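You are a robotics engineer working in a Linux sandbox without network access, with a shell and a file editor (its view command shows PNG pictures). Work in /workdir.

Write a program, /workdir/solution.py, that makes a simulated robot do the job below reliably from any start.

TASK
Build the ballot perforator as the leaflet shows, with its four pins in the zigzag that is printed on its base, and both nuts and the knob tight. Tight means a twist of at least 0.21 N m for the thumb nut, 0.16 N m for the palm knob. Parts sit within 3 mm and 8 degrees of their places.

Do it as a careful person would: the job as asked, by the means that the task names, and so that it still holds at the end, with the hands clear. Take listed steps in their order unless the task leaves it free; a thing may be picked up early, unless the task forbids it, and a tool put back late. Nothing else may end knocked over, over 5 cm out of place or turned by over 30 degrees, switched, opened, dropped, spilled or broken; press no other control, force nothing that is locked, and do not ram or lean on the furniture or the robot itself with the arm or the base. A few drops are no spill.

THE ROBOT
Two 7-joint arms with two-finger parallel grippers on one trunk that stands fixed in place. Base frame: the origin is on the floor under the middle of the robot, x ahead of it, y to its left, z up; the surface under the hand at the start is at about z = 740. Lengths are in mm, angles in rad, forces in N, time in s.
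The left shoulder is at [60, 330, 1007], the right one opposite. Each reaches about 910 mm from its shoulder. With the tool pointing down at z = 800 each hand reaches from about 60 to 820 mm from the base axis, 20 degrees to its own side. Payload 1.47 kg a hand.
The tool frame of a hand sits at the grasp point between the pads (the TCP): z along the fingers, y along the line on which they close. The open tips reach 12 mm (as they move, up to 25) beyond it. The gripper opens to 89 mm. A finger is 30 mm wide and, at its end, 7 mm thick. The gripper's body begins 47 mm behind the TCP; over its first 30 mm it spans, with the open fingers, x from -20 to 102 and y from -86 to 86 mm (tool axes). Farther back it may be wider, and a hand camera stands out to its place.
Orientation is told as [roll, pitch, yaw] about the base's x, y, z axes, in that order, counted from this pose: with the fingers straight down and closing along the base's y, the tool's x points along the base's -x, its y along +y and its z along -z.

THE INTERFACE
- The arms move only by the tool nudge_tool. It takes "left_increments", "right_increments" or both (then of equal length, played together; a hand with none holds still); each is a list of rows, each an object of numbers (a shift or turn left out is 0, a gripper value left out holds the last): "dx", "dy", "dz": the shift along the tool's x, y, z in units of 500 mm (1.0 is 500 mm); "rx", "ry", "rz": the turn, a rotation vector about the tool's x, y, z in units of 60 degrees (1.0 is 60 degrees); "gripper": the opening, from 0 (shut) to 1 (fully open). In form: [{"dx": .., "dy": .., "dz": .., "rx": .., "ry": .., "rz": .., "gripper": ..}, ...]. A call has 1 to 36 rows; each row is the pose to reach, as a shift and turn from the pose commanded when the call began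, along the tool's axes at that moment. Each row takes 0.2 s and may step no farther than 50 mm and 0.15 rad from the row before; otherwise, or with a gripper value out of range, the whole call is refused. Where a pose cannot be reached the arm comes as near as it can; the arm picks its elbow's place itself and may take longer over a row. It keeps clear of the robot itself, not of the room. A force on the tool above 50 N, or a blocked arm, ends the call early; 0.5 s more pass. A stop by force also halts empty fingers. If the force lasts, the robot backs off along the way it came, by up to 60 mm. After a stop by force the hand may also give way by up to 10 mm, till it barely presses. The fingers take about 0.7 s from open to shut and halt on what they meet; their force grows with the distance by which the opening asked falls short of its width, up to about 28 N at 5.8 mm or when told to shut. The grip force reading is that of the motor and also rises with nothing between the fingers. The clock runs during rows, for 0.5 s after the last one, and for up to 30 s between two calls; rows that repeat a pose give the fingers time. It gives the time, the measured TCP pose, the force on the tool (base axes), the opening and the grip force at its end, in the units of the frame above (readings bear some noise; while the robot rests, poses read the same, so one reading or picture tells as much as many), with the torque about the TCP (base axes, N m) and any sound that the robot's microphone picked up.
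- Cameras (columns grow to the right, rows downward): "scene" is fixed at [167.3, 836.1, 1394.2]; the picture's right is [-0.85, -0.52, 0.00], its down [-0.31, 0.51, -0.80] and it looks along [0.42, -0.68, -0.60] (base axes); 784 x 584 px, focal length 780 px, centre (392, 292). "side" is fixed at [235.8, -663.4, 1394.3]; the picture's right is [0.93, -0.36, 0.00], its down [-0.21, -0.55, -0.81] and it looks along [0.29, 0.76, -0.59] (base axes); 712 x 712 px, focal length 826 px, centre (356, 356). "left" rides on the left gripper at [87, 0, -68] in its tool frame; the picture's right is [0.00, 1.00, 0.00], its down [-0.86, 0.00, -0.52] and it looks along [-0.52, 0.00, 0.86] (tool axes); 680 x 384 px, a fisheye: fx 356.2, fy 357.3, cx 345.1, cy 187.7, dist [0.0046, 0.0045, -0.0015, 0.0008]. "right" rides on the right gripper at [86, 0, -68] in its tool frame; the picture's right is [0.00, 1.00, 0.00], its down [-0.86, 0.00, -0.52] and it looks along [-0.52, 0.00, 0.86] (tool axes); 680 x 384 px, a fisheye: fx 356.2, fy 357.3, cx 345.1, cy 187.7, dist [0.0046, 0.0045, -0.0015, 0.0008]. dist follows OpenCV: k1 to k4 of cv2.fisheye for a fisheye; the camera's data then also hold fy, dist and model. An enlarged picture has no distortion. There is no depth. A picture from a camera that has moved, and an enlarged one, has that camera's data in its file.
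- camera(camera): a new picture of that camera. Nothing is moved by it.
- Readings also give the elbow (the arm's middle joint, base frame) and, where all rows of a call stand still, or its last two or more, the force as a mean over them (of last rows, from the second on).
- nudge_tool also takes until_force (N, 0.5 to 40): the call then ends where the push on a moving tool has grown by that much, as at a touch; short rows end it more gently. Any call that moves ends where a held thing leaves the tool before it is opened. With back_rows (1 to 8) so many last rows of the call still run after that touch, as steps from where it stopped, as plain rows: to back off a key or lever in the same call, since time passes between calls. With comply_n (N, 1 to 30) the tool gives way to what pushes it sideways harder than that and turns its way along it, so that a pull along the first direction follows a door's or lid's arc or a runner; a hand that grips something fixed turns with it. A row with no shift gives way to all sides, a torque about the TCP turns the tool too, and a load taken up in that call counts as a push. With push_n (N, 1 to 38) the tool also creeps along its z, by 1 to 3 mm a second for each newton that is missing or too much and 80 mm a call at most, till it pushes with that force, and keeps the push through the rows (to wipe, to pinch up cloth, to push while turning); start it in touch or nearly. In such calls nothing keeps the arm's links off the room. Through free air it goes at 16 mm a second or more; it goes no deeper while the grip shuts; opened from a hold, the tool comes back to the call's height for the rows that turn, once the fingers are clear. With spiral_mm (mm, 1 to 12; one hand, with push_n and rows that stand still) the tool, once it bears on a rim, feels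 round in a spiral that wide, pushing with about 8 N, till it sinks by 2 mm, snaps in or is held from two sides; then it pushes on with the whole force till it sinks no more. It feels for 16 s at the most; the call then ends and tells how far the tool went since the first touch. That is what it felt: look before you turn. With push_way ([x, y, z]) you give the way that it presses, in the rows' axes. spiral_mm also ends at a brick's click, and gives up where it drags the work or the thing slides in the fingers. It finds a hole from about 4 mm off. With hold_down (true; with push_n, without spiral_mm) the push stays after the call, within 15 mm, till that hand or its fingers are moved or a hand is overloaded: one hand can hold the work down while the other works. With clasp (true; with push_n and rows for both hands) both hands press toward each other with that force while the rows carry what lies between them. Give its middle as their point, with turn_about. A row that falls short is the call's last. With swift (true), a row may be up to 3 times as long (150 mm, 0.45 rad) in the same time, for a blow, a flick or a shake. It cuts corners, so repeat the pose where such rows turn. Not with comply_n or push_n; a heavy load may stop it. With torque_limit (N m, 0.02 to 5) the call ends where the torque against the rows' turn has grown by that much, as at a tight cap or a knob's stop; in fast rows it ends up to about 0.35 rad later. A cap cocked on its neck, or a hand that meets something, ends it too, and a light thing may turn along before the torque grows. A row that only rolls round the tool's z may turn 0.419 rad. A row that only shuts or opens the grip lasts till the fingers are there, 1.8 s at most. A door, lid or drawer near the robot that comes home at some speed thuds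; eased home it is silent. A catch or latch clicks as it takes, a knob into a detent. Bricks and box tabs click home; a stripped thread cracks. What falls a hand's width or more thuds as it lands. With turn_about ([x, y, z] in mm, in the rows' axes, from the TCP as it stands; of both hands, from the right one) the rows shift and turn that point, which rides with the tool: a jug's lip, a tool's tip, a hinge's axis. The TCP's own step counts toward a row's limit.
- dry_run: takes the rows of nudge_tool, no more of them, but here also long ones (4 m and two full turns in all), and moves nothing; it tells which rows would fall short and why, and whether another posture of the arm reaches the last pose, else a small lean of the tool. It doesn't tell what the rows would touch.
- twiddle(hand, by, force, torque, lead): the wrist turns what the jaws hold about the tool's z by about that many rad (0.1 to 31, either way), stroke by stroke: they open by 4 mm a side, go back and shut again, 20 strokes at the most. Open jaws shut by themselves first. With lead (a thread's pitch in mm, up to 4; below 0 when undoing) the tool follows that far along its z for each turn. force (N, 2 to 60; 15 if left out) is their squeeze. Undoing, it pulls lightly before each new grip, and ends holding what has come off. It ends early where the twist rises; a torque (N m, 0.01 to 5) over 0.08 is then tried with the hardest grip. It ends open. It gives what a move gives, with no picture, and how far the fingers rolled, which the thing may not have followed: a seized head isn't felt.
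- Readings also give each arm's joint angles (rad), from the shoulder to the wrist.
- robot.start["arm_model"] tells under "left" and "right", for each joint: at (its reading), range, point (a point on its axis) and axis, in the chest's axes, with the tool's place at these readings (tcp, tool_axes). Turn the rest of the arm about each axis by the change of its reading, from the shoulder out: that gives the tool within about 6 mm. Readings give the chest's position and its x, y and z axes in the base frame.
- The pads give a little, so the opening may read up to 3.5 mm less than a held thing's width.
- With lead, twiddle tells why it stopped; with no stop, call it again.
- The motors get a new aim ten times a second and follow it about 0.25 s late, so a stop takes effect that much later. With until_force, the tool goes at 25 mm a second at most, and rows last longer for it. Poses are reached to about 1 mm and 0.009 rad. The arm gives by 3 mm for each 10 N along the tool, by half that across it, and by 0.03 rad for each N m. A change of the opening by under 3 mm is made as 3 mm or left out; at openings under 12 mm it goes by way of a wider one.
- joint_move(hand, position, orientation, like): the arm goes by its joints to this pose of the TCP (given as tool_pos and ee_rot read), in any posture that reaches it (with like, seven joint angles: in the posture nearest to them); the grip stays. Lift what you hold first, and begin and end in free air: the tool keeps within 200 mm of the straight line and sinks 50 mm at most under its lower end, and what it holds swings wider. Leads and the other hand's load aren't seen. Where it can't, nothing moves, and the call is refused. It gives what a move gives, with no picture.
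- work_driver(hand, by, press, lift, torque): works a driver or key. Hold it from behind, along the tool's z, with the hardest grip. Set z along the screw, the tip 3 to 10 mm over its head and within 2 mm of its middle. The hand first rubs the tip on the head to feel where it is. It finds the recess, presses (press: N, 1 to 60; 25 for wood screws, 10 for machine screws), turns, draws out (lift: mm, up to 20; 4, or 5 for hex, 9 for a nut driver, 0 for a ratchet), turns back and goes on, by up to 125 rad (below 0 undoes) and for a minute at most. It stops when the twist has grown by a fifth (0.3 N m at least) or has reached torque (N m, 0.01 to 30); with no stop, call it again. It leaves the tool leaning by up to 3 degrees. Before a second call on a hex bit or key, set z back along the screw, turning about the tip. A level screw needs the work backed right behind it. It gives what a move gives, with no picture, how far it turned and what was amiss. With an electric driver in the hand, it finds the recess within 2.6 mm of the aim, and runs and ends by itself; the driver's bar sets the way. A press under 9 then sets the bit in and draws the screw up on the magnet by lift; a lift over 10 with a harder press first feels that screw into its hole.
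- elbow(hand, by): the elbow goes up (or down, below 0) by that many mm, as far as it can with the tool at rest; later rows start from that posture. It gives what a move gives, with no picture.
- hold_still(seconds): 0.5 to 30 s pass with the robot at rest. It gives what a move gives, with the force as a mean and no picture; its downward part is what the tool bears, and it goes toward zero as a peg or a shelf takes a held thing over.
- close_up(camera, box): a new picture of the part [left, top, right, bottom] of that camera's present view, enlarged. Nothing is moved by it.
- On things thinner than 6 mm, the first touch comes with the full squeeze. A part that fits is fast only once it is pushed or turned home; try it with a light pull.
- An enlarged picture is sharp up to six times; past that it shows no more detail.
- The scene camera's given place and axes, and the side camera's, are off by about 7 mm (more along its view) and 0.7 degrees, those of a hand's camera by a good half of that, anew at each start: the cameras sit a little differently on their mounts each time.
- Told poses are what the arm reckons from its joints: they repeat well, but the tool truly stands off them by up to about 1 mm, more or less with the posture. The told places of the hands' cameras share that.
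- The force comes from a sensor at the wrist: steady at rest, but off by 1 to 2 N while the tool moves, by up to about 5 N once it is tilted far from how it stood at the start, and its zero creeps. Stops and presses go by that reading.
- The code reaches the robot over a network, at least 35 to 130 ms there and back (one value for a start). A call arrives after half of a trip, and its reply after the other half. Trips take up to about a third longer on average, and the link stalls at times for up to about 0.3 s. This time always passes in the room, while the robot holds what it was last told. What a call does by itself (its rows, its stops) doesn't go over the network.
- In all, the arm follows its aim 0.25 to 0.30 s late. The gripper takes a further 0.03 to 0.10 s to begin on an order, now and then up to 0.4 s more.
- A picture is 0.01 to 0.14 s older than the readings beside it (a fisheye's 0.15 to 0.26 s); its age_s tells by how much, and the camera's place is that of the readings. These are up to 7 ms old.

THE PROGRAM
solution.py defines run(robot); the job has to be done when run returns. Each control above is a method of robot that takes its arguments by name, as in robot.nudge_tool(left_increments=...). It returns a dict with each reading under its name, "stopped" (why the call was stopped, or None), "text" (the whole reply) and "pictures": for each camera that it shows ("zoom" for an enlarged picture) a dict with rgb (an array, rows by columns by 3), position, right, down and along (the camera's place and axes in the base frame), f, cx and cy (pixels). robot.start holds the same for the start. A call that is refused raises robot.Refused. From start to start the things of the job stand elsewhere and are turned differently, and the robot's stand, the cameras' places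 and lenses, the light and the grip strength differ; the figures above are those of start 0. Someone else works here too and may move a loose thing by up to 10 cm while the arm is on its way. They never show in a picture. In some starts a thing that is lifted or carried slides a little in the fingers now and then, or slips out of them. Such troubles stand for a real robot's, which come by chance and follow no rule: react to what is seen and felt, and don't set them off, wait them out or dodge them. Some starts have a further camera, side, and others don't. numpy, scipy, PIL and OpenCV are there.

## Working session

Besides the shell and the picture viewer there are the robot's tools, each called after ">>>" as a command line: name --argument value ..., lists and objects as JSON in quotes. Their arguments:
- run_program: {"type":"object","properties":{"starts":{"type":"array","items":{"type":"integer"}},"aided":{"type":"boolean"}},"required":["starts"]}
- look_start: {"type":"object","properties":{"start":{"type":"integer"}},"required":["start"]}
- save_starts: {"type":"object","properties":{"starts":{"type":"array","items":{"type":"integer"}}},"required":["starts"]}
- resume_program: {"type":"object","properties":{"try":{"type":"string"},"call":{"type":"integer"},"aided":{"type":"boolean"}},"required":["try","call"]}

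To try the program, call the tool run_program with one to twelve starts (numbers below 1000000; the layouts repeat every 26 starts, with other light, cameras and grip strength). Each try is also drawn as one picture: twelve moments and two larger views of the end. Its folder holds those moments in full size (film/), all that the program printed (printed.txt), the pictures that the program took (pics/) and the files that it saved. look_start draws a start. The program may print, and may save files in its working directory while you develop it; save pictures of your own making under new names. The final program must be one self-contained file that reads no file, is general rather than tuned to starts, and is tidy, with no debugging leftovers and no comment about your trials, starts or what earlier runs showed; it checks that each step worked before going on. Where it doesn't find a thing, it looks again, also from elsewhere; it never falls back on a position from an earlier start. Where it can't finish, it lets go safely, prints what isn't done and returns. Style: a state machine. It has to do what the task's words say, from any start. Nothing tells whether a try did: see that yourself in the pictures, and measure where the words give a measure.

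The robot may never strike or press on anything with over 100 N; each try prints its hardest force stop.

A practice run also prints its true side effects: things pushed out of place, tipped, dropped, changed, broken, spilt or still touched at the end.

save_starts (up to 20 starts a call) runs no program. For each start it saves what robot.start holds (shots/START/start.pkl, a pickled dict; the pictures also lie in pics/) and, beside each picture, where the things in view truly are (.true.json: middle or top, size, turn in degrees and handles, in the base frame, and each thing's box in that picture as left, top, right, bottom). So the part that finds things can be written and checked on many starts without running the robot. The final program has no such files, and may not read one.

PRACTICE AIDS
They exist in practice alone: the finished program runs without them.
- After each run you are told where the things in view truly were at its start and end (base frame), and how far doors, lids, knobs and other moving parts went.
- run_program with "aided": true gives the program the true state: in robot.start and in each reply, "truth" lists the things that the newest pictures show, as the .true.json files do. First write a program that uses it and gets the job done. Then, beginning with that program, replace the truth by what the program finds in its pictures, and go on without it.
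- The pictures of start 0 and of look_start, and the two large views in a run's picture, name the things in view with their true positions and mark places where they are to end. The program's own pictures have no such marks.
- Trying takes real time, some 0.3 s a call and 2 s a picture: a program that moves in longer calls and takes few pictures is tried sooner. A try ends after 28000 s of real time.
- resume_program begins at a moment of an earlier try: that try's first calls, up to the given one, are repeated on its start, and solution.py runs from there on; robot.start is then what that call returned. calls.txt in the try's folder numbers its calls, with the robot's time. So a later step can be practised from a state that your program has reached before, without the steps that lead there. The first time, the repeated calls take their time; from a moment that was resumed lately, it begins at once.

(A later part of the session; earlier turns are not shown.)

```bash
cd /workdir && cp final_033.py solution.py && cat src/55_hand.py
```

```text
# ---------------------------------------------------------------------------------------------- the hands

class Setback(Exception):
    """A step did not work as planned."""


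class Refusal(Setback):
    """The robot would not make a move."""


class Link:
    """Calls the robot and keeps its newest readings."""

    def __init__(self, robot):
        self.robot, self.readings = robot, robot.start

    def call(self, name, **arguments):
        try:
            reply = getattr(self.robot, name)(**arguments)
        except self.robot.Refused as refusal:
            raise Refusal(f"{name} was refused: {refusal}") from None
        if "left_tool_pos" in reply:
            self.readings = reply
        return reply


def camera_pose(picture):
    axes = Rotation.from_matrix(np.c_[picture["right"], picture["down"], picture["along"]])
    return pose(picture["position"], axes.as_matrix())


def between(start, end, count):
    """Poses on the straight way from one pose to another, without the first."""
    step = inv(start) @ end
    return np.array([start @ twist(np.r_[place(step), rotvec(step)] * (k + 1) / count) for k in range(count)])


def near(first, second, distance, angle):
    step = inv(first) @ second
    return norm(place(step)) < distance and norm(rotvec(step)) < angle


def backed(tool, distance):
    return tool @ pose(-distance * Z)


class Hand:
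    """One arm with its gripper and its camera."""

    OPEN = 89.0
    SKY = TABLE + 145  # above this, a hand is clear of everything but the leaflet

    def __init__(self, link, side):
        self.link, self.side, start = link, side, link.robot.start
        self.arm = Kinematics(start["arm_model"][side], pose(start["chest position"], np.array(start["chest axes"]).T))
        self.lens = start["pictures"][side]
        told = inv(self.pose) @ camera_pose(self.lens)
        self.camera = Camera(told, told)
        outward = np.sign(self.arm.shoulder[1])
        self.parked = pose((270, 530 * outward, 1060), turn(Z, np.pi) @ DOWN)
        self.aim = self.pose  # the pose last commanded, which the measured one scatters about
        self.load, self.span = None, 0.0  # the thing in the fingers, with its pose in the tool frame, and its width there

    def reading(self, name):
        return np.array(self.link.readings[f"{self.side}_{name}"], float)

    @property
    def pose(self):
        return pose(self.reading("tool_pos"), Rotation.from_euler("xyz", self.reading("ee_rot")).as_matrix() @ DOWN)

    @property
    def joints(self):
        return self.reading("joint angles")

    @property
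    def opening(self):
        return float(self.reading("grip_width"))

    @property
    def force(self):
        return self.reading("wrist_force")

    @property
    def held(self):
        return Thing(self.load.kind, self.pose @ self.load.pose)

    @property
    def holding(self):
        return abs(self.opening - self.span) < 4 and self.opening > 2 and self.reading("grasp_force") > 8

    def check_load(self):
        if self.load and not self.holding:
            self.link.call("hold_still", seconds=1.0)  # a part that only slides eases the grip for a moment
            if not self.holding:
                raise Setback(f"the {self.load.kind.name} has slipped")

    def seize(self, part):
        """Shuts the fingers on a part, and opens them again if they do not find its width; tells whether they did."""
        opening, self.span = self.opening, part.kind.width
        self.grip(0)
        if self.holding:
            self.load = Thing(part.kind, inv(self.pose) @ part.pose)
        else:
            self.grip(opening)
        return bool(self.load)

    def play(self, rows, **options):
        return self.link.call("nudge_tool", **{f"{self.side}_increments": rows}, **options)["stopped"]

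    def follow(self, steps, **options):
        """Plays shifts and turns from the present pose, one in each row."""
        rows = steps / np.repeat([500, rad(60)], 3)
        return self.play([dict(zip(("dx", "dy", "dz", "rx", "ry", "rz"), row)) for row in rows.tolist()], **options)

    def glide(self, whole, count, rest, **options):
        """Plays a shift and turn in so many even rows, and some more at rest."""
        return self.follow(np.minimum(np.arange(1, count + rest + 1) / count, 1)[:, None] * whole, **options)

    def rub(self, radius, force):
        """Presses down, and meanwhile moves to and fro over the spot in all directions."""
        angles = np.linspace(0, 2 * np.pi, 37)[1:]
        shifts, axes = radius * np.sin(2 * angles)[:, None] * (turn(Z, angles) @ X), self.aim[:3, :3]
        self.follow(np.c_[shifts @ axes, 0 * shifts], push_n=force, push_way=(-Z @ axes).tolist())
        self.aim = self.pose

    def grip(self, opening):
        if opening == 0 or abs(opening - self.opening) > 2:
            self.play([{"gripper": float(min(opening / self.OPEN, 1.0))}])

    def slide(self, target, pace=35.0, rest=0, **options):
        """Moves straight toward a pose, by so many mm a row, and rests for some rows; tells whether it was stopped."""
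        start, step = self.aim, inv(self.aim) @ target
        whole = np.r_[place(step), rotvec(step)]
        count = int(min(max(norm(whole[:3]) / pace, norm(whole[3:]) / 0.13), 35 - rest)) + 1
        stopped = self.glide(whole, count, rest, **options)
        self.aim = target
        if stopped:
            got = place(inv(start) @ self.pose) @ whole[:3] / (whole[:3] @ whole[:3] + 1e-9)
            self.aim = start @ twist(np.clip(got, 0, 1) * whole) if "line" in stopped else self.pose
        self.check_load()
        return bool(stopped)

    def move(self, target, pace=35.0, rest=0):
        """Moves straight to a pose through free air."""
        for tolerance in (3, 6):
            if self.slide(target, pace, rest):
                raise Setback(f"the {self.side} arm was stopped on its way")
            if norm(place(self.pose) - place(target)) < tolerance:
                return
            self.aim = self.pose
        raise Setback(f"the {self.side} arm falls short of a pose")

    def wind(self, centre, angle, pace=0.145, rest=0, **options):
        """Turns the hand clockwise, seen from above, about the upright through a point; tells whether it was stopped."""
        local = inv(self.aim)
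        stopped = self.glide(np.r_[0, 0, 0, -angle * local[:3, 2]], int(abs(angle) / pace) + 1, rest,
                             turn_about=carry(local, centre).tolist(), **options)
        self.aim = self.pose if stopped else spin(Z, -angle, centre) @ self.aim
        return bool(stopped)

    def torque(self, centre):
        """The torque on the hand about the upright through a point."""
        return (self.reading("torque") + np.cross(place(self.pose) - centre, self.force) / 1000)[2]

    def clear(self, ground, tools, margin):
        load = carry(self.load.pose, self.load.kind.skin) if self.load else np.zeros((0, 3))
        return ground.clears_hand(tools, self.opening, load, margin)

    def aloft(self, ground, tool, joints):
        """The nearest pose over a tool pose from which the arm may swing freely, and its posture."""
        inward = unit((self.arm.shoulder - place(tool)) * (1, 1, 0))
        shifts = grid((0, 40, 80, 130, 200), np.arange(0, 241, 20))
        tools = pose(shifts @ np.array([inward, Z])) @ tool
        postures, costs = self.arm.postures(tools, joints, 0.5)
        costs = costs + norm(shifts * (1.5, 1)) / 40 + 50 * ~self.clear(ground, tools, 25)
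        costs = costs + 20 * ~self.clear(Ground([]), raised(tools, TABLE - self.SKY), 1)
        for k in np.argsort(costs)[:np.isfinite(costs).sum()]:
            if self.clear(ground, between(tool, tools[k], 8), 3).all() and ground.arm_room(self.arm, postures[[k]]) > 0:
                return tools[k], postures[k]
        raise Setback(f"the {self.side} hand has no free way up")

    def joint_move(self, joints, halvings=4):
        """Goes to a posture. A way on which the tool would stray, or which the robot refuses, is gone in two halves."""
        postures = np.linspace(self.joints, joints, 11)
        tools = self.arm.forward(postures)[0]
        stray = place(tools) - np.linspace(place(tools[0]), place(tools[-1]), 11)
        straight = norm(stray).max() < 130 and stray[:, 2].min() > -25
        if not (straight and self.try_posture(joints, tools[-1])):
            if not halvings:
                self.arm.shunned.append(joints)
                raise Setback(f"the {self.side} arm finds no way to a posture")
            for posture in postures[5::5]:
                self.joint_move(posture, halvings - 1)

    def try_posture(self, joints, tool):
        angles = Rotation.from_matrix(tool[:3, :3] @ DOWN).as_euler("xyz")
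        try:
            stopped = self.link.call("joint_move", hand=self.side, position=place(tool).tolist(),
                                     orientation=angles.tolist(), like=joints.tolist())["stopped"]
        except Refusal:
            return False
        self.aim = self.pose if stopped else tool
        self.check_load()
        if stopped:
            raise Setback(f"the {self.side} arm was stopped on its way")
        return True

    def swing(self, ground, joints):
        """Goes by the joints to a posture aloft, with the arm raised meanwhile if the direct way is not free."""
        for shoulder, elbow in sorted(grid((0, -0.2, -0.45, -0.8), (0, -0.3, 0.3, -0.7)), key=norm):
            stops = np.linspace(self.joints, joints, 7)[[0, 1, 5, 6]]
            stops[1:3] += (0, shoulder, 0, elbow, 0, 0, 0)
            postures = np.concatenate([np.linspace(a, b, n)[1:] for a, b, n in zip(stops, stops[1:], (6, 17, 6))])[:-1]
            if (np.all((postures > self.arm.limits[:, 0]) & (postures < self.arm.limits[:, 1]))
                    and ground.arm_room(self.arm, postures).min() > 0
                    and self.clear(ground, self.arm.forward(postures)[0], 15).all()):
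                for stop in stops[1:] if shoulder or elbow else [joints]:
                    self.joint_move(stop)
                return
        raise Setback(f"the {self.side} arm has no free way across")

    def travel(self, ground, target, joints=None):
        """Brings the hand to a pose in free air: straight if that is short and free, else up, across and down."""
        postures, costs = self.arm.postures(target[None], *((self.joints, 0.02) if joints is None else (joints, 0.5)))
        if np.isinf(costs[0]):
            raise Setback(f"the {self.side} arm cannot reach a pose")
        way = between(self.pose, target, 12)
        if not (np.abs(postures[0] - self.joints).max() < 0.7 and self.clear(ground, way, 5).all()):
            posture = self.aloft(ground, target, postures[0])[1]
            self.go_on(self.aloft(ground, self.aim, self.joints)[0])
            self.swing(ground, posture)
        self.go_on(target)

    def go_on(self, target):
        if not near(self.aim, target, 1, 0.01):
            self.move(target)

    def park(self, ground):
        if norm(place(self.pose) - place(self.parked)) > 20:
            self.travel(ground, self.parked)

    def look(self, thing=None, border=8.0):
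        """An enlarged picture of a thing with a border of so many mm, or of the middle of the camera's view."""
        box = [148, 0, 532, 384]
        if thing:
            local = carry(inv(self.pose @ self.camera.mount) @ thing.pose, thing.kind.hull)
            pixels = ((self.lens["cx"], self.lens["cy"])
                      + self.lens["f"] * angle_between(local, Z)[:, None] * unit(local[:, :2])).clip(0, (680, 384))
            half = np.clip(np.ptp(pixels, axis=0).max() / 2 + border * self.lens["f"] / norm(local).min(), 48, 192)
            middle = ((pixels.min(0) + pixels.max(0)) / 2).clip(half, (680 - half, 384 - half))
            box = np.rint([*(middle - half), *(middle + half)]).astype(int).tolist()
        time.sleep(0.5)  # a picture is older than its readings, so the arm has to be at rest for a while
        picture = self.link.call("close_up", camera=self.side, box=box)["pictures"]["zoom"]
        opening = self.span if self.load else self.opening
        return View(picture, self.camera, camera_pose(picture) @ inv(self.camera.told), opening)

    def facing(self, point, bearing, lean, distance):
        """Tool poses from which the camera has a point in the middle of its view."""
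        rotation = turn(Z, bearing) @ turn(Y, lean) @ DOWN
        return pose(point - rotation @ carry(self.camera.mount, distance * Z), rotation)
```

```bash
cd /workdir && cat src/70_job.py
```

```text
# ---------------------------------------------------------------------------------------------- the job

KIT = {LEAFLET: 1, BASE: 1, GUIDE: 1, CARRIER: 1, PRESS: 1, DIE: 1, BLOCK: 1, REST: 2, KNOB: 1, NUT: 2, SLEEVE: 2, PIN: 4}
SURVEY = {"left": ((430, 540), (600, 540), (770, 540), (760, 340), (600, 340), (430, 340), (430, 140), (600, 140), (750, 140)),
          "right": ((430, -270), (600, -270), (780, -270), (770, -60), (600, -60), (430, -60))}
PATIENCE = 12  # setbacks and detours that one part may take
THREAD_FOOT = 86.0  # where the posts widen below their thread
THREAD_PITCH = 1.25


@dataclass(eq=False)
class Seat:
    """Where a part belongs, in the base's frame, and how far above that it meets its post or hole."""
    kind: Kind
    at: tuple
    lead_in: float


def leaflet_order(zigzag):
    def on_posts(kind, height, places=(0,)):
        return [Seat(kind, (x, 0, height), POST_TOP - height) for x in places]

    both = (-POST_X, POST_X)
    return (on_posts(DIE, 20) + on_posts(GUIDE, 28) + on_posts(SLEEVE, 38, both) + on_posts(CARRIER, 58)
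            + [Seat(PIN, (x, y, 72), 34) for x, y in zigzag]
            + on_posts(PRESS, 78) + on_posts(NUT, 88, both) + [Seat(KNOB, (0, 0, 88), 11)])


def assembly(filled):
    """The base with the plates that are on it, as one kind of thing."""
    plates = [Box(*(seat.at + np.array([seat.kind.solids[0].hull.min(0), seat.kind.solids[0].hull.max(0)])))
              for seat in filled if seat.kind in PLATES]
    return Kind(BASE.name, BASE.colour, BASE.solids + plates, BASE.marks)


class Job:
    """The state machine: each state is a method that does one step, checks it and returns the next state."""

    def __init__(self, robot):
        self.link = Link(robot)
        self.hands = [Hand(self.link, side) for side in HANDS]
        self.hand = self.hands[0]
        self.things, self.base = [], None  # what stands on the table, apart from the parts that are fitted
        self.views = []  # the newest pictures of the whole table
        self.blanks = []  # the places at which the part in turn was sought in vain
        self.open_seats, self.filled = [], []
        self.slack = []  # the filled seats whose nuts have yet to be tightened
        self.part = self.seat = None  # the part in hand, and its seat from when it is over that
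        self.take = self.leave = None  # the ways to take it and to leave it
        self.target, self.drop = None, 0.0  # its pose at its goal, and from how far above that it is let go
        self.idle = 0.0  # the torque reading with no twist
        self.attempts = self.detours = self.gripped_at = 0

    def run(self):
        state = self.survey
        while state and self.attempts <= PATIENCE:
            try:
                state = state()
            except Setback as setback:
                print(f"Setback: {setback}.")
                self.attempts += 1
                state = self.recover
        self.finish()

    # ------------------------------------------------------------------ helpers

    def seated(self, seat):
        return Thing(seat.kind, self.base.pose @ pose(seat.at))

    def around(self, *left_out):
        return [thing for thing in self.things if thing not in left_out] + [
            self.seated(seat) for seat in self.filled if seat not in left_out]

    def ground(self, *left_out):
        return Ground(self.around(*left_out))

    def missing(self, kind):
        return KIT[kind] - sum(thing.kind is kind for thing in self.around())

    def use(self, hand):
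        """Makes a hand the working one, with the other out of its way."""
        for other in self.hands:
            if other is not hand:
                other.park(self.ground())
        self.hand = hand

    def go(self, reach, tool=None, opening=None):
        self.use(reach.hand)
        if opening is not None:
            self.hand.grip(opening)
        self.hand.travel(self.ground(), reach.tool if tool is None else tool, reach.joints)

    def sweep(self):
        """Takes pictures of the whole table, from a little elsewhere at each attempt."""
        shift = 35 * min(self.attempts, 1) * turn(Z, 2.4 * self.attempts) @ X
        self.views = []
        for hand in self.hands:
            self.use(hand)
            for x, y in SURVEY[hand.side]:
                hand.travel(self.ground(), hand.facing(np.array([x, y, TABLE]) + shift, np.pi, rad(31), 350))
                hand.grip(hand.OPEN)
                self.views.append(hand.look())

    def walk_round(self, hands, thing, sides, border):
        """Pictures of a thing, all with one camera, from several sides: bearing, lean and distance."""
        views = []
        for bearing, lean, distance in sides:
            self.go(viewpoint([self.hand] if views else hands, self.ground(), thing, distance, bearing, lean), opening=Hand.OPEN)
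            views.append(self.hand.look(thing, border))
        return views

    def examine(self, part):
        """Looks closely at where a part may lie in any attitude, and takes note of it if it does."""
        sides = [(bearing, 0.0, 160 + 0.6 * part.kind.size) for bearing in (3.1, 1.6, 4.7)]
        spot = part.middle
        part.pose, quality = orient(part, self.walk_round(self.hands, part, sides, 30), self.around())
        print('HUNT', part.kind.name, '%.2f' % quality, part.middle, 'tilt %.0f' % np.degrees(angle_between(part.pose[:3, 2], Z)))  # DBG
        if quality > max(SURE + 0.05 - 0.03 * max(self.attempts - 3, 0), FAINT):
            self.things.append(part)
        else:
            self.blanks.append(spot)

    def candidates(self, kind, lifts, count):
        """The likeliest places of a kind of part at some heights. A place counts less each time that nothing was there."""
        scores = {Thing(kind, where): score for lift in lifts
                  for where, score in likely_places(kind, self.views, self.around(), 16, TABLE + lift)}
        chosen = []
        for part in sorted(scores, key=lambda part: -scores[part] * 0.6 ** sum(norm(part.middle - b) < 30 for b in self.blanks)):
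            if all(norm((part.middle - other.middle)[:2]) > 0.3 * kind.size for other in chosen):
                chosen.append(part)
        return chosen[:count]

    def perches(self, kind):
        """The places on the uppermost plate at which a small part would stay lying."""
        top = max(solid.hull[:, 2].max() for solid in assembly(self.filled).solids if isinstance(solid, Box))
        return [Thing(kind, self.base.pose @ pose((x, 0, top)) @ kind.lying(spin(Y, kind.tilt))) for x in (-26, 26) if kind.round]

    def goals(self, part):
        """Where a part may go: to its seat, or to the table for a better grip; one that is upside down, first on its side."""
        kind, ground, detour = part.kind, self.ground(part), 4.0 + 6 * self.detours
        seats = [seat for seat in self.open_seats if seat.kind is kind]
        poses = np.concatenate([raised(self.seated(seat).pose, drop) @ spins(kind) for drop in kind.drops for seat in seats])
        goals = [Goal(poses, 0.08 * np.repeat(kind.drops, len(poses) // len(kind.drops)), seats[0].lead_in + 30, True),
                 table_goal(ground, kind, spin(Y, kind.tilt), detour)]
        if kind.round and part.pose[2, 2] < -0.5:
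            goals += [table_goal(ground, kind, spin(Y, rad(tilt)), detour + cost) for tilt, cost in ((72, 12), (84, 17))]
        return goals + [table_goal(ground, kind, part.pose, detour + 35)]

    def let_go(self, rise):
        hand = self.hand
        self.part = hand.held
        hand.grip(hand.load.kind.width + RELEASE)
        hand.load = None
        self.things.append(self.part)
        hand.go_on(raised(hand.aim, rise))

    def release_thread(self, rise):
        hand = self.hand
        self.part = hand.held
        hand.grip(self.part.kind.width + RELEASE)
        hand.load = None
        hand.aim = raised(hand.aim, hand.pose[2, 3] - hand.aim[2, 3])
        hand.go_on(raised(hand.aim, rise))

    def withdraw(self):
        """Takes the hand out from among things. A part that is already on its post or in its hole is left there."""
        hand = self.hand
        if hand.load and not hand.holding:  # it is gone, or has shifted so far that it has to be laid down
            hand.span, self.gripped_at = hand.opening, -np.inf
            if not hand.holding:
                hand.load = None
                hand.grip(PIN.width)
        if hand.load and self.seat and norm(hand.held.middle - self.seated(self.seat).middle) < self.seat.lead_in - 3:
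            self.let_go(0)
        if not hand.clear(self.ground(), hand.aim, 9):
            hand.slide(raised(hand.aim, 40), 5, until_force=15)

    def lay_down(self):
        hand, tool = self.hand, self.leave.tool
        self.go(self.leave, raised(tool, STANDOFF))
        if not hand.slide(raised(tool, 4), 5, until_force=6):
            hand.slide(raised(tool, -3), 1, until_force=3)
        self.let_go(STANDOFF)

    def feel_load(self):
        """Measures how the part lies in the fingers, in which it may have slid."""
        hand, kind = self.hand, self.hand.load.kind
        view = hand.look(hand.held, 10)
        held, axes = view.tool @ squared(hand.load), view.tool[:3, :3]
        where, quality = fit(Thing(kind, held), [view], [], 5, (1.5, 1, 1.5, 0.5, 3, 0.5), axes)
        slid, better = best_fit(fit(Thing(kind, spin(axes[:, 1], rad(angle), carry(held, kind.waist * Z)) @ held),
                                    [view], [], 14, (5, 1, 5, 0.5, 7, 0.5), axes) for angle in (0, -12, 12, -26, 26))
        if better > quality + 0.07:
            where, quality = slid, better
        hand.load.pose = inv(view.tool) @ where
        return quality

    def anchor(self, kind):
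        """The plate that a kind of part goes into, or else the base, and the things round that."""
        seat = next((seat for seat in self.filled if seat.kind is {PIN: CARRIER, KNOB: PRESS}.get(kind)), None)
        return (self.seated(seat), self.around(seat)) if seat else (self.base, self.around(self.base))

    def sight_base(self, part, views):
        """Measures where the assembly stands under a part; tells whether the pictures show it."""
        anchor, others = self.anchor(part.kind)
        where, quality = fit(anchor, views, [*others, part], 6, (2, 2, 1, 0.15, 0.15, 1))
        if quality > SURE:
            self.base.pose = where @ inv(anchor.pose) @ self.base.pose
        return quality > SURE

    def sight_part(self, views):
        """The part that pictures show in or above the seat in hand, and its support."""
        kind, home = self.seat.kind, self.seated(self.seat).pose
        spread = (0.7, 0.7, 4, 1, 2, 0.5)
        where, quality = best_fit(fit(Thing(kind, raised(home, height)), views, self.around(self.seat), 8, spread, home[:3, :3])
                                  for height in np.arange(0, self.seat.lead_in, 8))
        print('VERIFY', kind.name, '%.2f' % quality, place(inv(home) @ where))  # DBG
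        return Thing(kind, where), quality * (where[2, 3] > home[2, 3] - 5.5)  # what lies lower is the plate below

    def tool_at(self, height):
        """The tool's pose that has the held part so high over its seat."""
        return self.base.pose @ raised(self.target, height) @ inv(self.hand.load.pose)

    def height(self, part):
        """How high a part is over the seat in hand."""
        return carry(inv(self.seated(self.seat).pose), part.middle)[2] - part.kind.middle[2]

    def feel_through(self, level):
        """Lowers the held part a little below a level; where it bears on a rim, shifts it about till it sinks."""
        hand, target = self.hand, self.target
        if hand.slide(self.tool_at(level + 2), 3, rest=3, until_force=6):
            return False
        free = hand.force[2]
        for shift in np.vstack([np.zeros(3), *(circle(0, radius, 0.9)[:, :3] for radius in (0.8, 1.5, 2.2))]):
            self.target = pose(shift) @ target
            if self.attempts > self.gripped_at:  # dragging has not helped, so it is lifted each time
                hand.slide(self.tool_at(level + 2), 3)
            hand.slide(self.tool_at(level - 3), 1.5, rest=3)
            if hand.force[2] - free < 1.2 and self.height(hand.held) < level - 1.8:
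                print('probed', self.seat.kind.name, level, shift[:2], inv(hand.aim)[:3, :3] @ self.base.pose[:3, :3] @ shift)  # DBG
                return True
        return False

    # ------------------------------------------------------------------ states: knowing the table

    def survey(self):
        self.sweep()
        for hand in self.hands:
            hand.camera.table_hue = table_hue([view for view in self.views if view.camera is hand.camera])
        leaflet = find_leaflet(self.views)
        if not leaflet:
            raise Setback("the leaflet is not to be seen")
        self.things = [leaflet, *find(BASE, self.views, [leaflet], 1, discord=4)]
        if self.missing(BASE):
            raise Setback("the base is not to be seen")
        self.base = self.things[-1]
        return self.study_base

    def study_base(self):
        close = []
        for hand in self.hands[::-1]:
            sides = np.array([(1.2, 0.3, 270), (2.6, -0.1, 250), (3.7, 0.55, 290), (5.1, 0.1, 260)]) + (0.5 * self.attempts, 0, 0)
            close += self.walk_round([hand], self.base, sides, 15)
            misses = calibrate(hand.camera, self.base, close[-4:], [])
            print(misses)  # DBG
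            if np.sum(misses < 1) < 3:
                raise Setback("the pictures of the base do not agree")
        zigzag = read_zigzag(self.base, close)
        if zigzag is None:
            raise Setback("the zigzag cannot be read")
        self.open_seats = leaflet_order(zigzag)
        for kind in KIT:
            self.things += find(kind, self.views, self.things, self.missing(kind))
        return self.hunt

    def search(self):
        """Looks over the whole table again, and forgets what is no longer in its place."""
        self.sweep()
        if presence(self.base, self.views, self.around()) < SURE:
            for base in find(assembly(self.filled), self.views, self.around(self.base, *self.filled), 1):
                self.base.pose = base.pose
        self.things = [thing for thing in self.things
                       if thing.kind in (LEAFLET, BASE) or presence(thing, self.views, self.around()) > SURE]
        for kind in (BLOCK, REST):
            self.things += find(kind, self.views, self.around(), self.missing(kind))
        return self.hunt

    def hunt(self):
        """Takes a close look at each spot that has the colour of a missing part; in the end also on top of other things."""
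        for kind in (kind for kind in KIT if kind.width and self.missing(kind)):
            parts = self.candidates(kind, [0], self.missing(kind) + 3)
            if self.attempts >= 2 and kind is self.open_seats[0].kind:
                parts += self.candidates(kind, np.arange(BASE_TOP, POST_TOP, 16), 3) + self.perches(kind)
< truncated lines 294-313 >
... self.goals(part))

    def choose(self):
        if not self.open_seats:
            return None
        kind, self.seat = self.open_seats[0].kind, None
        if self.slack and kind is not NUT:
            self.seat, self.part = self.slack[0], self.seated(self.slack[0])
            return self.reach_thread
        plans = [(part, *self.plan(part, self.hands)) for part in self.things if part.kind is kind]
        if not plans:
            raise Setback(f"no {kind.name} is to be seen")
        self.part, self.take, _ = min(plans, key=lambda plan: plan[2])
        return self.approach if self.take else self.shove

    def shove(self):
        """Pushes a part that no grip reaches to a better place."""
        self.attempts += 1
        self.things.remove(self.part)
        self.examine(self.part)
        if self.part not in self.things or self.plan(self.part, self.hands)[0]:
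            return self.choose
        plan = way_to_shove(self.hands, self.ground(self.part), self.part)
        if not plan:
            self.things.remove(self.part)
            self.blanks.append(self.part.middle)
            raise Setback(f"the {self.part.kind.name} is out of reach")
        way, stroke = plan
        print('SHOVE', self.part.kind.name, self.part.middle, way.cost, stroke)  # DBG
        self.go(way, backed(way.tool, STANDOFF), 0)
        if not self.hand.slide(way.tool, 3, until_force=4):
            self.hand.slide(pose(stroke) @ way.tool, 4, until_force=15)
        self.hand.move(backed(self.hand.aim, STANDOFF))
        self.things.remove(self.part)
        return self.search

    def approach(self):
        part, expected = self.part, self.part.pose
        self.go(self.take, backed(self.take.tool, STANDOFF), part.kind.width + 12)
        view, others = self.hand.look(part, 15), self.around(part)
        rolls = spin(X, rad([0, -7, 7] if part.kind in PLATES else [0]))
        part.pose, quality = best_fit(measure(Thing(part.kind, where), [view], others, 3) for where in part.pose @ rolls)
        if quality < (FAINT if part.kind is PIN else SURE):  # steel mirrors the table
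            self.things.remove(part)
            raise Setback(f"the {part.kind.name} is not where it was")
        take, _ = self.plan(part, [self.hand])
        if take and near(self.take.tool, take.tool, 25, 0.3):
            self.take = take
        elif near(expected, part.pose, 2, 0.06):
            self.take.tool = part.pose @ inv(expected) @ self.take.tool
        else:
            self.take = take
            self.attempts += 0.25
            return self.approach if take else self.choose
        return self.pick

    def pick(self):
        hand, part, tool = self.hand, self.part, self.take.tool
        hand.grip(self.take.opening)
        hand.move(backed(tool, 40))
        if hand.slide(backed(tool, 4), 5, until_force=6):
            hand.move(backed(tool, STANDOFF))
            self.things.remove(part)
            raise Setback(f"something is in the way to the {part.kind.name}")
        hand.slide(tool, 1, until_force=4)
        self.things.remove(part)
        if not hand.seize(part):
            self.blanks.append(part.middle)
            hand.move(backed(tool, STANDOFF))
            raise Setback(f"the grip has missed the {part.kind.name}")
        self.gripped_at = self.attempts
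        hand.move(raised(hand.aim, 35), 12)
        return self.inspect

    def inspect(self):
        """Sees how the part is held, and decides where it goes; after two setbacks with one grip, to the table."""
        quality, self.seat = self.feel_load(), None
        hand, goals = self.hand, self.goals(self.hand.held)
        if quality < FAINT or self.attempts >= self.gripped_at + 2:
            goals = goals[1:]
        ways = [(way, goal) for goal in goals if (way := way_to_leave(hand, self.ground(), hand.load, goal))]
        if not ways:
            raise Setback(f"there is no place for the {hand.load.kind.name}")
        self.leave, goal = min(ways, key=lambda pair: pair[0].cost - 2.5 * pair[1].fitting)
        self.target = goal.poses[self.leave.index]
        return self.align if goal.fitting else self.set_down

    def set_down(self):
        """Lays the part on the table. One that may topple is looked at again, and after trouble the whole table is."""
        troubled = self.attempts >= self.gripped_at + 2
        self.lay_down()
        self.detours += 1
        self.attempts += 1
        kind = self.part.kind
        self.part.pose = pose((*carry(self.target, kind.middle)[:2], TABLE)) @ kind.lying(self.target)
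        if self.target[2, 3] > self.part.pose[2, 3] + 1 or abs(self.target[2, 2] - np.cos(kind.tilt)) > 0.02:
            self.things.remove(self.part)
            self.examine(self.part)
        return self.search if troubled else self.choose

    # ------------------------------------------------------------------ states: fitting a part

    def align(self):
        hand, kind = self.hand, self.hand.load.kind
        target = inv(self.base.pose) @ self.target
        seat = min((seat for seat in self.open_seats if seat.kind is kind), key=lambda seat: norm(place(target) - seat.at))
        self.seat, self.drop = seat, target[2, 3] - seat.at[2]
        self.target = raised(target, -self.drop)
        hover, sides = self.tool_at(seat.lead_in + 30), []
        if kind in PLATES:  # a plate hides the base, so that is looked at from one side
            tools = pose(np.array([[-100.0], [100], [-75], [75]]) * self.base.pose[:3, 1]) @ hover
            sides = reaches(hand, self.ground(), tools, np.where(hand.clear(self.ground(), tools, 11), (0, 1, 1, 2), np.inf))
        self.go(*sides[:1] or (self.leave, hover))
        if not self.sight_base(hand.held, [hand.look(self.anchor(kind)[0], 10)]):
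            raise Setback("the base is not where it was")
        self.go(self.leave, self.tool_at(seat.lead_in + 15))
        if self.feel_load() < FAINT:
            raise Setback(f"the {kind.name} has shifted in the fingers")
        self.idle = hand.torque(hand.held.middle)
        return self.insert

    def insert(self):
        hand, seat = self.hand, self.seat
        levels = {PIN: [seat.lead_in - 1.5], NUT: [seat.lead_in - 1], KNOB: [seat.lead_in]}
        if not all(map(self.feel_through, levels.get(seat.kind, [seat.lead_in - 1, THREAD_FOOT - seat.at[2]]))):
            hand.slide(self.tool_at(seat.lead_in + 15), 5)
            raise Setback(f"the {seat.kind.name} does not go in")
        if seat.kind in TIGHT:
            hand.slide(self.tool_at(4), 1.0, until_force=3)
            print('entered', self.height(hand.held))  # DBG
            return self.screw
        if not hand.slide(self.tool_at(self.drop + 2), 4.0, until_force=5):
            hand.slide(self.tool_at(self.drop), 1.0, until_force=4)
        self.let_go(seat.lead_in + 30)
        return self.verify

    def verify(self):
        """Looks from where the hand is whether the part has reached its seat."""
        self.things.remove(self.part)
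        part, quality = self.sight_part([self.hand.look(self.seated(self.seat), 30)])
        if quality > SURE + 0.1 and self.height(part) < 2.5:
            return self.done
        self.things.append(self.part)
        return self.check_seat

    def check_seat(self):
        """Looks from several sides whether the part is in its seat, has stuck above it or is gone."""
        seat = self.seat
        views = self.walk_round(self.hands, self.seated(seat), [(bearing, 0.2, 210) for bearing in (3.1, 1.6, 4.7)], 50)
        self.things = [thing for thing in self.things if thing is not self.part]
        self.sight_base(self.seated(seat), views)
        self.part, quality = self.sight_part(views)
        if quality < SURE:
            self.seat = None
            self.attempts += 1
            return self.search
        if seat.kind in TIGHT:
            return self.reach_thread
        if self.height(self.part) < 2.5:
            return self.done
        self.things.append(self.part)
        return self.press_home

    def press_home(self):
        """Presses lightly on a part that has stuck above its seat, and wiggles it; a plate at its higher end."""
        part = self.part
        along = np.sign(part.pose[2, 0]) * np.array([38, 30, 22]) if part.kind in PLATES else [0]
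        way = way_to_press(self.hands, self.ground(), carry(part.pose, grid(along, [0], [part.kind.solids[0].hull[:, 2].max()])))
        if not way:
            raise Setback(f"the {part.kind.name} has stuck out of reach")
        above = raised(way.tool, 60)
        self.go(way, above, 0)
        if self.hand.slide(raised(way.tool, -4 - self.height(part)), 2, until_force=4):
            self.hand.rub(3.0, 3.0)
        self.hand.move(above)
        self.hand.grip(60)
        self.attempts += 1
        return self.check_seat

    # ------------------------------------------------------------------ states: screwing

    def reach_thread(self):
        """Brings the open hand over a nut or the knob that is on its thread."""
        way = way_to_turn(self.hands, self.ground(self.seat), self.part)
        if not way:
            raise Setback(f"the {self.part.kind.name} is out of reach")
        self.go(way, raised(way.tool, 35), self.part.kind.width + RELEASE)
        return self.regrip

    def regrip(self):
        """Winds the open hand back, and takes the nut or knob again, square and centred."""
        hand, part, kind = self.hand, self.part, self.part.kind
        views = [hand.look(part, 12)]
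        tool = upright_grip(part, heading(-hand.aim[:3, 0]))
        hand.wind(part.middle, -free_turn(hand, self.ground(self.seat), tool, part.middle, -1))
        views.append(hand.look(part, 12))
        part.pose, quality = fit(Thing(kind, pose(place(part.pose))), views, self.around(self.seat), 6, (1.5, 1.5, 3, 1, 1, 0))
        print('seen %.2f' % quality, place(inv(self.seated(self.seat).pose) @ part.pose))  # DBG
        if quality < SURE or hand.slide(upright_grip(part, heading(-hand.aim[:3, 0])), 3, until_force=6):
            hand.move(raised(hand.aim, 40))
            raise Setback(f"the {kind.name} is not where it was")
        self.idle = hand.torque(part.middle)
        if not hand.seize(part):
            hand.move(raised(hand.aim, 40))
            raise Setback(f"the grip has missed the {kind.name}")
        hand.load.pose = inv(hand.aim) @ part.pose
        return self.screw

    def screw(self):
        """One stroke. One nut alone would tip the press plate, so the first is only run down till it touches."""
        hand, seat, kind = self.hand, self.seat, self.seat.kind
        part = Thing(kind, hand.aim @ hand.load.pose)
        angle = free_turn(hand, self.ground(seat), hand.aim, part.middle, 1)
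        to_seat = max(self.height(part), 0.02) * 2 * np.pi / THREAD_PITCH
        snug = to_seat < angle and any(other.kind is kind and other is not seat for other in self.open_seats)
        stopped = hand.wind(part.middle, to_seat if snug else angle, push_n=3, torque_limit=0.8 * TIGHT[kind])
        print('twist %.2f' % (hand.torque(part.middle) - self.idle), 'angle %.1f' % angle, 'height %.1f' % self.height(hand.held))  # DBG
        hand.check_load()
        self.attempts += 0.1 + angle / 40
        if stopped and not snug:
            return self.tighten
        self.release_thread(40 * snug)
        return self.done if snug else self.regrip

    def tighten(self):
        """Turns on in small steps till the twist is far over the mark, or has been over it often enough."""
        hand, centre, ground = self.hand, self.hand.held.middle, self.ground(self.seat)
        mark, twists = TIGHT[self.seat.kind], [0.0]
        if self.seat.kind is NUT:  # its twist grows over a long way
            hand.wind(centre, min(free_turn(hand, ground, hand.aim, centre, 1) / 2 + 0.1, 1.6), torque_limit=2.4 * mark)
        for _ in np.arange(0, min(free_turn(hand, ground, hand.aim, centre, 1) + 0.2, 2.2), 0.06):
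            hand.wind(centre, 0.06, 0.021)
            twists.append(hand.torque(centre) - self.idle)
            slipping = twists[-1] < max(twists) - 0.15
            needed = (6 if self.seat.kind is NUT else 20) / (1 + slipping)
            if sum(twist > 1.12 * mark for twist in twists) >= needed or twists[-1] > 2.5 * mark:
                print('TIGHT', *['%.2f' % twist for twist in twists[1:]], 'height %.1f' % self.height(hand.held))  # DBG
                return self.check_thread
            if len(twists) > 9 and max(twists) < 0.5 * mark:
                break
        print('twists', *['%.2f' % twist for twist in twists[1:]])  # DBG
        self.release_thread(0)
        return self.regrip

    def check_thread(self):
        """A part that is tight above its seat has bound, and is wound back."""
        hand, seat, centre = self.hand, self.seat, self.hand.held.middle
        bound = self.height(hand.held) > 3.5
        if bound:
            hand.wind(centre, -free_turn(hand, self.ground(seat), hand.aim, centre, -1))
        self.release_thread(40)
        if bound:
            raise Setback(f"the {seat.kind.name} binds above its seat")
        return self.done

    # ------------------------------------------------------------------ states: ending

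    def done(self):
        """Ticks off a seat. Once both nuts are on, each of them is tightened once more."""
        seat, self.seat, self.attempts, self.detours, self.blanks = self.seat, None, 0, 0, []
        if seat in self.slack:
            self.slack.remove(seat)
        else:
            print(f"Fitted: {seat.kind.name}.")
            self.open_seats.remove(seat)
            self.filled.append(seat)
            self.slack += [seat] if seat.kind is NUT else []
        return self.choose

    def empty_hand(self):
        hand = self.hand
        self.withdraw()
        if hand.load:
            goal = table_goal(self.ground(), hand.load.kind, hand.held.pose, 0)
            self.leave = way_to_leave(hand, self.ground(), hand.load, goal)
            if self.leave:
                self.lay_down()
            else:
                hand.slide(raised(hand.aim, TABLE - hand.held.middle[2]), 5, until_force=4)
                self.let_go(STANDOFF)

    def finish(self):
        """Lets go safely, takes the hands clear and tells what is not done."""
        for step in [self.empty_hand] + [functools.partial(hand.park, self.ground()) for hand in self.hands]:
            try:
                step()
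            except Setback as setback:
                print(f"Setback: {setback}.")
        undone = [f"{seat.kind.name} not tightened" for seat in self.slack]
        undone += [f"{seat.kind.name} not fitted" for seat in self.open_seats]
        if undone or not self.filled:
            print(f"Not done: {', '.join(undone) or 'nothing is fitted'}.")
        else:
            print("The perforator is built, with both nuts and the knob tight.")


def run(robot):
    Job(robot).run()
```

```bash
cd /workdir && sed -n 288,318p src/70_job.py && cat src/60_plan.py
```

```text
    def hunt(self):
        """Takes a close look at each spot that has the colour of a missing part; in the end also on top of other things."""
        for kind in (kind for kind in KIT if kind.width and self.missing(kind)):
            parts = self.candidates(kind, [0], self.missing(kind) + 3)
            if self.attempts >= 2 and kind is self.open_seats[0].kind:
                parts += self.candidates(kind, np.arange(BASE_TOP, POST_TOP, 16), 3) + self.perches(kind)
            for part in parts:
                if self.missing(kind):
                    self.examine(part)
        return self.choose

    def recover(self):
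        """After a setback: finds out how things stand."""
        self.withdraw()
        if not self.open_seats:
            return self.survey
        if self.hand.load:
            return self.inspect
        return self.check_seat if self.seat else self.search

    # ------------------------------------------------------------------ states: taking a part

    def plan(self, part, hands):
        """The best way to take a part, and its cost with what has to follow."""
        ground = self.ground(part)
        return best_take(ways_to_take(hands, ground, part), ground, part, self.goals(part))

    def choose(self):
        if not self.open_seats:
            return None
        kind, self.seat = self.open_seats[0].kind, None
# ---------------------------------------------------------------------------------------------- planning

STANDOFF = 55.0  # how far before a grip the hand takes its last look
RELEASE = 9.0  # by how much the fingers open to let go


@dataclass
class Reach:
    """A hand's pose for taking or leaving a thing."""
    hand: Hand
    tool: np.ndarray
    joints: np.ndarray
    cost: float
    index: int  # of the candidate that it was chosen from
    opening: float = 0.0


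@dataclass
class Goal:
    """Poses at which a load may be let go, what each costs, and from how far above it is brought there."""
    poses: np.ndarray
    costs: np.ndarray
    rise: float
    fitting: bool = False  # on the base, not on the table


def grip_frames(thing):
    """Frames at a thing's waist, y along a line on which the fingers can close and z downward, and their costs."""
    kind, axes = thing.kind, thing.pose[:3, :3]
    waist = carry(thing.pose, kind.waist * Z)
    if kind.round:
        level = np.cross(axes[:, 2], Z if abs(axes[2, 2]) < 0.99 else X)
        closing = turn(axes[:, 2], rad(np.arange(0, 360, 15 if abs(axes[2, 2]) > 0.7 else 7.5))) @ unit(level)
        closing = closing[np.abs(closing[:, 2]) < 0.4]
        down = unit(closing * closing[:, 2:] - Z)
        return pose(waist, np.stack([np.cross(closing, down), closing, down], -1)), 4 * np.abs(closing[:, 2])
    along, roll, half = grid((0, -10, 10, -22, 22, -36, 36), rad([0, -7, 7, -14, 14]), (0, np.pi)).T
    frames = pose(waist + along[:, None] * axes[:, 0], axes @ turn(X, roll) @ turn(Z, half) @ DOWN)
    return frames, (along / 16) ** 2 + 14 * np.abs(roll)


def grips(thing):
    """Tool poses that grip a thing, a cost for how weakly each one holds it, and how far each one leans."""
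    kind, (frames, frame_costs) = thing.kind, grip_frames(thing)
    toppled = kind.round and not kind.tilt and abs(thing.pose[2, 2]) < 0.7
    depths = kind.width * np.array([0.43, 0.33, 0.23]) if toppled else kind.depths
    pitch, side, depth = grid(rad(np.arange(-40, 65, 8)), (0, -6, 6, -11.5, 11.5), depths).T
    bite = (depth - (15.5 + side * np.sign(pitch)) * np.abs(np.sin(pitch))) / np.cos(pitch)
    offsets = pose(rotation=turn(Y, pitch)) @ pose(np.c_[-side, 0 * side, bite - tip_reach(kind.width)])
    costs = 1.2 * np.abs(pitch) + 0.04 * np.abs(side) + 0.35 * np.maximum(depths[0] - np.minimum(bite, depth), 0)
    askew = kind.width / 2 * np.abs(frames[:, :3, 1] @ thing.pose[:3, 2])  # how much higher one of the fingers ends
    firm = bite - askew[:, None] > (2.0 if kind is PIN else 1.2 if kind.round else 3.3 - kind.waist)
    return (frames[:, None] @ offsets)[firm], (frame_costs[:, None] + costs)[firm], np.broadcast_to(pitch, firm.shape)[firm]


def reaches(hand, ground, tools, costs, also=()):
    """The cheaper candidates that an arm can take up, the cheapest first; `also` lists poses passed on the way."""
    order = np.flatnonzero(np.isfinite(costs) & (norm(carry(tools, -240 * Z) - hand.arm.shoulder) < 770))
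    order, found = order[np.argsort(costs[order])], []
    for chosen in np.array_split(order, len(order) // 60 + 1):
        postures, strain = hand.arm.postures(tools[chosen], hand.joints, 0.02)
        room = ground.arm_room(hand.arm, postures)
        total = costs[chosen] + 0.6 * strain + 0.04 * np.maximum(50 - room, 0)
        fine = np.isfinite(strain) & (room > 0)
        chosen, postures, total = chosen[fine], postures[fine], total[fine]
        for passed in also:
            total += 0.4 / len(also) * hand.arm.postures(passed[chosen], postures, 1.0)[1]
        found += [Reach(hand, tools[k], q, cost, k) for k, q, cost in zip(chosen, postures, total) if cost < np.inf]
        if len(found) > 30:
            break
    return sorted(found, key=lambda reach: reach.cost)


def ways_to_take(hands, ground, thing):
    """Ways to grip a thing where it lies, the cheapest first."""
    tools, costs, leans = grips(thing)
    wide, narrow = thing.kind.width + 12, thing.kind.width + 6
    options = np.array([ground.crowding(tools, wide), ground.crowding(tools, narrow) + 0.7])
    costs = costs + options.min(0)
    free = np.isfinite(costs)
    costs[free] += 0.3 * ground.crowding(backed(tools[free], STANDOFF), wide)
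    costs[free] += 0.3 * ground.crowding(tools[free], thing.kind.width)
    passed = [backed(tools, STANDOFF), raised(tools, 35)]
    ways = [way for hand in hands for lean in np.unique(leans)
            for way in reaches(hand, ground, tools, np.where(leans == lean, costs, np.inf), passed)]
    for way in ways:
        way.opening = (wide, narrow)[options[:, way.index].argmin()]
    return sorted(ways, key=lambda way: way.cost)


def spins(kind):
    """The turns about its own z that leave a thing the same."""
    return spin(Z, rad(np.arange(0, 360, 15 if kind.round else 180)))


def squared(load):
    """The pose of a load once the pads have turned it flat against themselves and brought it to their middle."""
    kind, axes = load.kind, load.pose[:3, :3]
    across = unit(Y - axes[1, 2] * axes[:, 2]) if kind.round else np.sign(axes[1, 1]) * axes[:, 1]
    waist = carry(load.pose, kind.waist * Z)
    return pose(waist * (1, 0, 1), swing(across, Y)) @ pose(-waist) @ load.pose


def hold_cost(hand, load):
    """What it costs to fit a part that is held so: screws need the tool's axis, a pin's tip has to be in view."""
    axis = load.pose[:3, 2]
    if load.kind in TIGHT:
        return 0.0 if angle_between(axis, -Z) < rad(7) and abs(carry(load.pose, load.kind.waist * Z)[0]) < 5 else np.inf
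    if load.kind is PIN:
        sight = angle_between(axis, place(hand.camera.mount) - place(load.pose))
        return np.inf if sight < rad(15) else 1.5 * (axis[0] < -0.2 or sight < rad(22))
    return 0.0


def way_to_leave(hand, ground, load, goal):
    """The cheapest way to bring a load to a goal, or None."""
    tools, costs = goal.poses @ inv(load.pose), goal.costs + (hold_cost(hand, load) if goal.fitting else 0.0)
    costs[(tools[:, 2, 2] > 0.02) | (np.abs(tools[:, 2, 1]) > 0.45)] = np.inf
    costs[costs < np.inf] += ground.crowding(tools[costs < np.inf], load.kind.width + RELEASE)
    ways = reaches(hand, ground, tools, costs, [raised(tools, goal.rise)])
    winding = 0.4 * (goal.fitting and load.kind in TIGHT)  # a wrist that is wound back gives a long first stroke
    return min(ways, key=lambda way: way.cost + winding * hand.arm.clockwise * way.joints[6], default=None)


def table_goal(ground, kind, attitude, cost):
    """Free places on the table for a part in some attitude; where the fingers stand out under it, a little higher."""
    attitudes = attitude @ spins(kind) if kind.round and abs(attitude[2, 2]) < 0.99 else [attitude]
    poses = np.concatenate([pose(spot) @ spin(Z, rad(np.arange(0, 360, 20))) @ kind.lying(each)
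                            for spot in ground.free_spots(kind.size / 2, 2) for each in attitudes])
    drops, costs = (0, 3, 6, 10), cost + np.repeat([0.0, 1.5], len(poses) // 2)
    return Goal(np.concatenate([raised(poses, drop) for drop in drops]),
                np.concatenate([costs + 0.7 * drop for drop in drops]), STANDOFF)


def best_take(takes, ground, thing, goals):
    """Of ways to take a thing, the one that is cheapest together with a way to one of the goals, and that cost."""
    best, least = None, np.inf
    for goal in goals:
        known = {}
        for take in takes:
            if take.cost + goal.costs.min() + 0.3 > least or sum(way is not None for way in known.values()) > 40:
                break
            load = Thing(thing.kind, inv(take.tool) @ thing.pose)
            key = (take.hand, *np.rint(place(load.pose) / 3), *np.rint(20 * load.pose[:3, 2]))
            if key not in known:
                known[key] = way_to_leave(take.hand, ground, load, goal)
            if known[key] and take.cost + known[key].cost < least:
                best, least = take, take.cost + known[key].cost
    return best, least


def touching(points, rotations):
    """Tool poses that have the tips of the shut fingers over points, with their lowest edge at that height."""
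    low = np.abs(rotations[:, 2, :2]) @ (15.5, 6.5)
    return backed(pose(points + low[:, None] * Z, rotations), tip_reach(0))


def shoves(hand, ground, thing):
    """Strokes that bring a thing nearer or into the open: where the fingers start, how they move, and what that costs."""
    skin = carry(thing.pose, thing.kind.skin)
    core = thing.middle + (skin - thing.middle) * (0.8, 0.8, 1) + 3 * Z
    for way in turn(Z, heading(thing.pose[:3, 1]) + rad(np.arange(0, 360, 30))) @ X:
        for length, behind, aside in grid((20, 40, 60, 85), (10, 15, 21, 29, 40), (0, -10, 10)):
            line = thing.middle + aside * np.cross(Z, way)
            met = skin[np.abs((skin - line) @ np.cross(Z, way)) < 15]
            start, landing = line + (np.min((met - line) @ way) - behind) * way, thing.middle + length * way
            stroke = (behind - 6 + length) * way
            start[2] += 1.5 - ground.gap(np.linspace(start, start + stroke, 20), 15)
            remote = max(norm((landing - hand.arm.shoulder)[:2]) - 680, 0) / 15 + max(40 - ground.room(landing[None])[0], 0) / 6
            blocked = ground.gap(core + np.linspace(0.3, 1, 4)[:, None, None] * length * way, 1).min() < 0
            if start[2] < met[:, 2].max() - 2:
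                yield start, stroke, remote + 10 * blocked + 0.01 * length + 0.04 * behind + 0.15 * abs(aside)


def way_to_shove(hands, ground, thing):
    """Where to set the shut fingers down beside a thing, and their stroke; None where there is no room."""
    best, crowded = None, Ground([*ground.things, thing])
    lean, roll = grid(rad([0, 14, 23, 32, 42]), rad(np.arange(0, 360, 45))).T
    plans = [(hand, *shove) for hand in hands for shove in shoves(hand, ground, thing)]
    for hand, start, stroke, cost in sorted(plans, key=lambda plan: plan[3]):
        if best and cost > best[0].cost:
            break
        outward = unit((start - hand.arm.shoulder) * (1, 1, 0))
        tools = touching(start, turn(np.cross(outward, Z), lean) @ turn(Z, heading(stroke) + roll) @ DOWN)
        ends = pose(stroke) @ tools
        costs = cost + lean + 1.5 * np.abs(np.cos(roll)) + crowded.crowding(tools, 0)
        for passed in (pose(stroke / 2) @ tools, ends):
            costs[costs < np.inf] += ground.crowding(passed[costs < np.inf], 0) / 4
        for way in reaches(hand, ground, tools, costs, [backed(tools, STANDOFF), ends])[:1]:
            best = best if best and best[0].cost < way.cost else (way, stroke)
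    return best


def way_to_press(hands, ground, points):
    """A pose that has the tips of the shut fingers just over one of some points, the first ones rather, or None."""
    which, bearing, lean = grid(range(len(points)), rad(np.arange(0, 360, 15)), rad([0, 20, 40])).T
    tools = touching(points[which.astype(int)] + 6 * Z, turn(Z, bearing) @ DOWN @ turn(X, lean))
    costs = ground.crowding(tools, 0) + 0.5 * which + 2 * lean
    return min((way for hand in hands for way in reaches(hand, ground, tools, costs)), key=lambda way: way.cost, default=None)


def upright_grip(part, bearing):
    """The tool poses that hold a nut or the knob from straight above."""
    kind = part.kind
    tips = carry(part.pose, (kind.waist - kind.depths[0] + 1.5) * Z)
    return backed(pose(tips, turn(Z, bearing) @ DOWN), tip_reach(kind.width))


def way_to_turn(hands, ground, part):
    """A pose for going on with a nut or the knob that is on its thread, or None."""
    tools = upright_grip(part, rad(np.arange(0, 360, 15)))
    costs = ground.crowding(tools, part.kind.width + RELEASE)
    ways = [way for hand in hands for way in reaches(hand, ground, tools, costs, [raised(tools, STANDOFF)])]
    return min(ways, key=lambda way: way.cost - 0.1 * way.hand.arm.clockwise * way.joints[6], default=None)


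def free_turn(hand, ground, tool, centre, sense):
    """How far the hand can turn from a pose about the upright through a point, clockwise for a sense of 1."""
    step = np.pi / 6  # from one flat of a nut to the next
    room = 2.6 - sense * hand.arm.clockwise * hand.joints[6]
    angles = step * np.arange(1, int(np.clip(room / step, 0, 9)) + 1)
    return step * np.cumprod(np.isfinite(ground.crowding(spin(Z, -sense * angles, centre) @ tool, hand.opening))).sum()


def viewpoint(hands, ground, thing, distance, bearing=None, lean=0.2):
    """A pose from which a camera sees a thing well, if possible with the tool at a bearing and lean."""
    bearings, leans, distances = grid(rad(np.arange(0, 360, 20)), rad(np.arange(-20, 61, 10)),
                                      distance + np.array([0, 50, 110])).T
    costs = 2 * np.abs(leans - lean) + (distances - distance) / 60
    if bearing is not None:
        costs += 2 * np.abs(wrap(bearings - bearing))
    ways = []
    for hand in hands:
        tools = np.array([hand.facing(thing.middle, *row) for row in zip(bearings, leans, distances)])
        sight = np.linspace(thing.middle + 12 * Z, carry(tools, place(hand.camera.mount)), 40, axis=1)
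        hidden = Ground([other for other in ground.things if other is not thing]).gap(sight, 3) < 0
        ways += reaches(hand, ground, tools, costs + 3 * hidden + np.where(hand.clear(ground, tools, 19), 0, np.inf))[:1]
    if not ways:
        raise Setback(f"no camera can be brought to the {thing.kind.name}")
    return min(ways, key=lambda way: way.cost)
```

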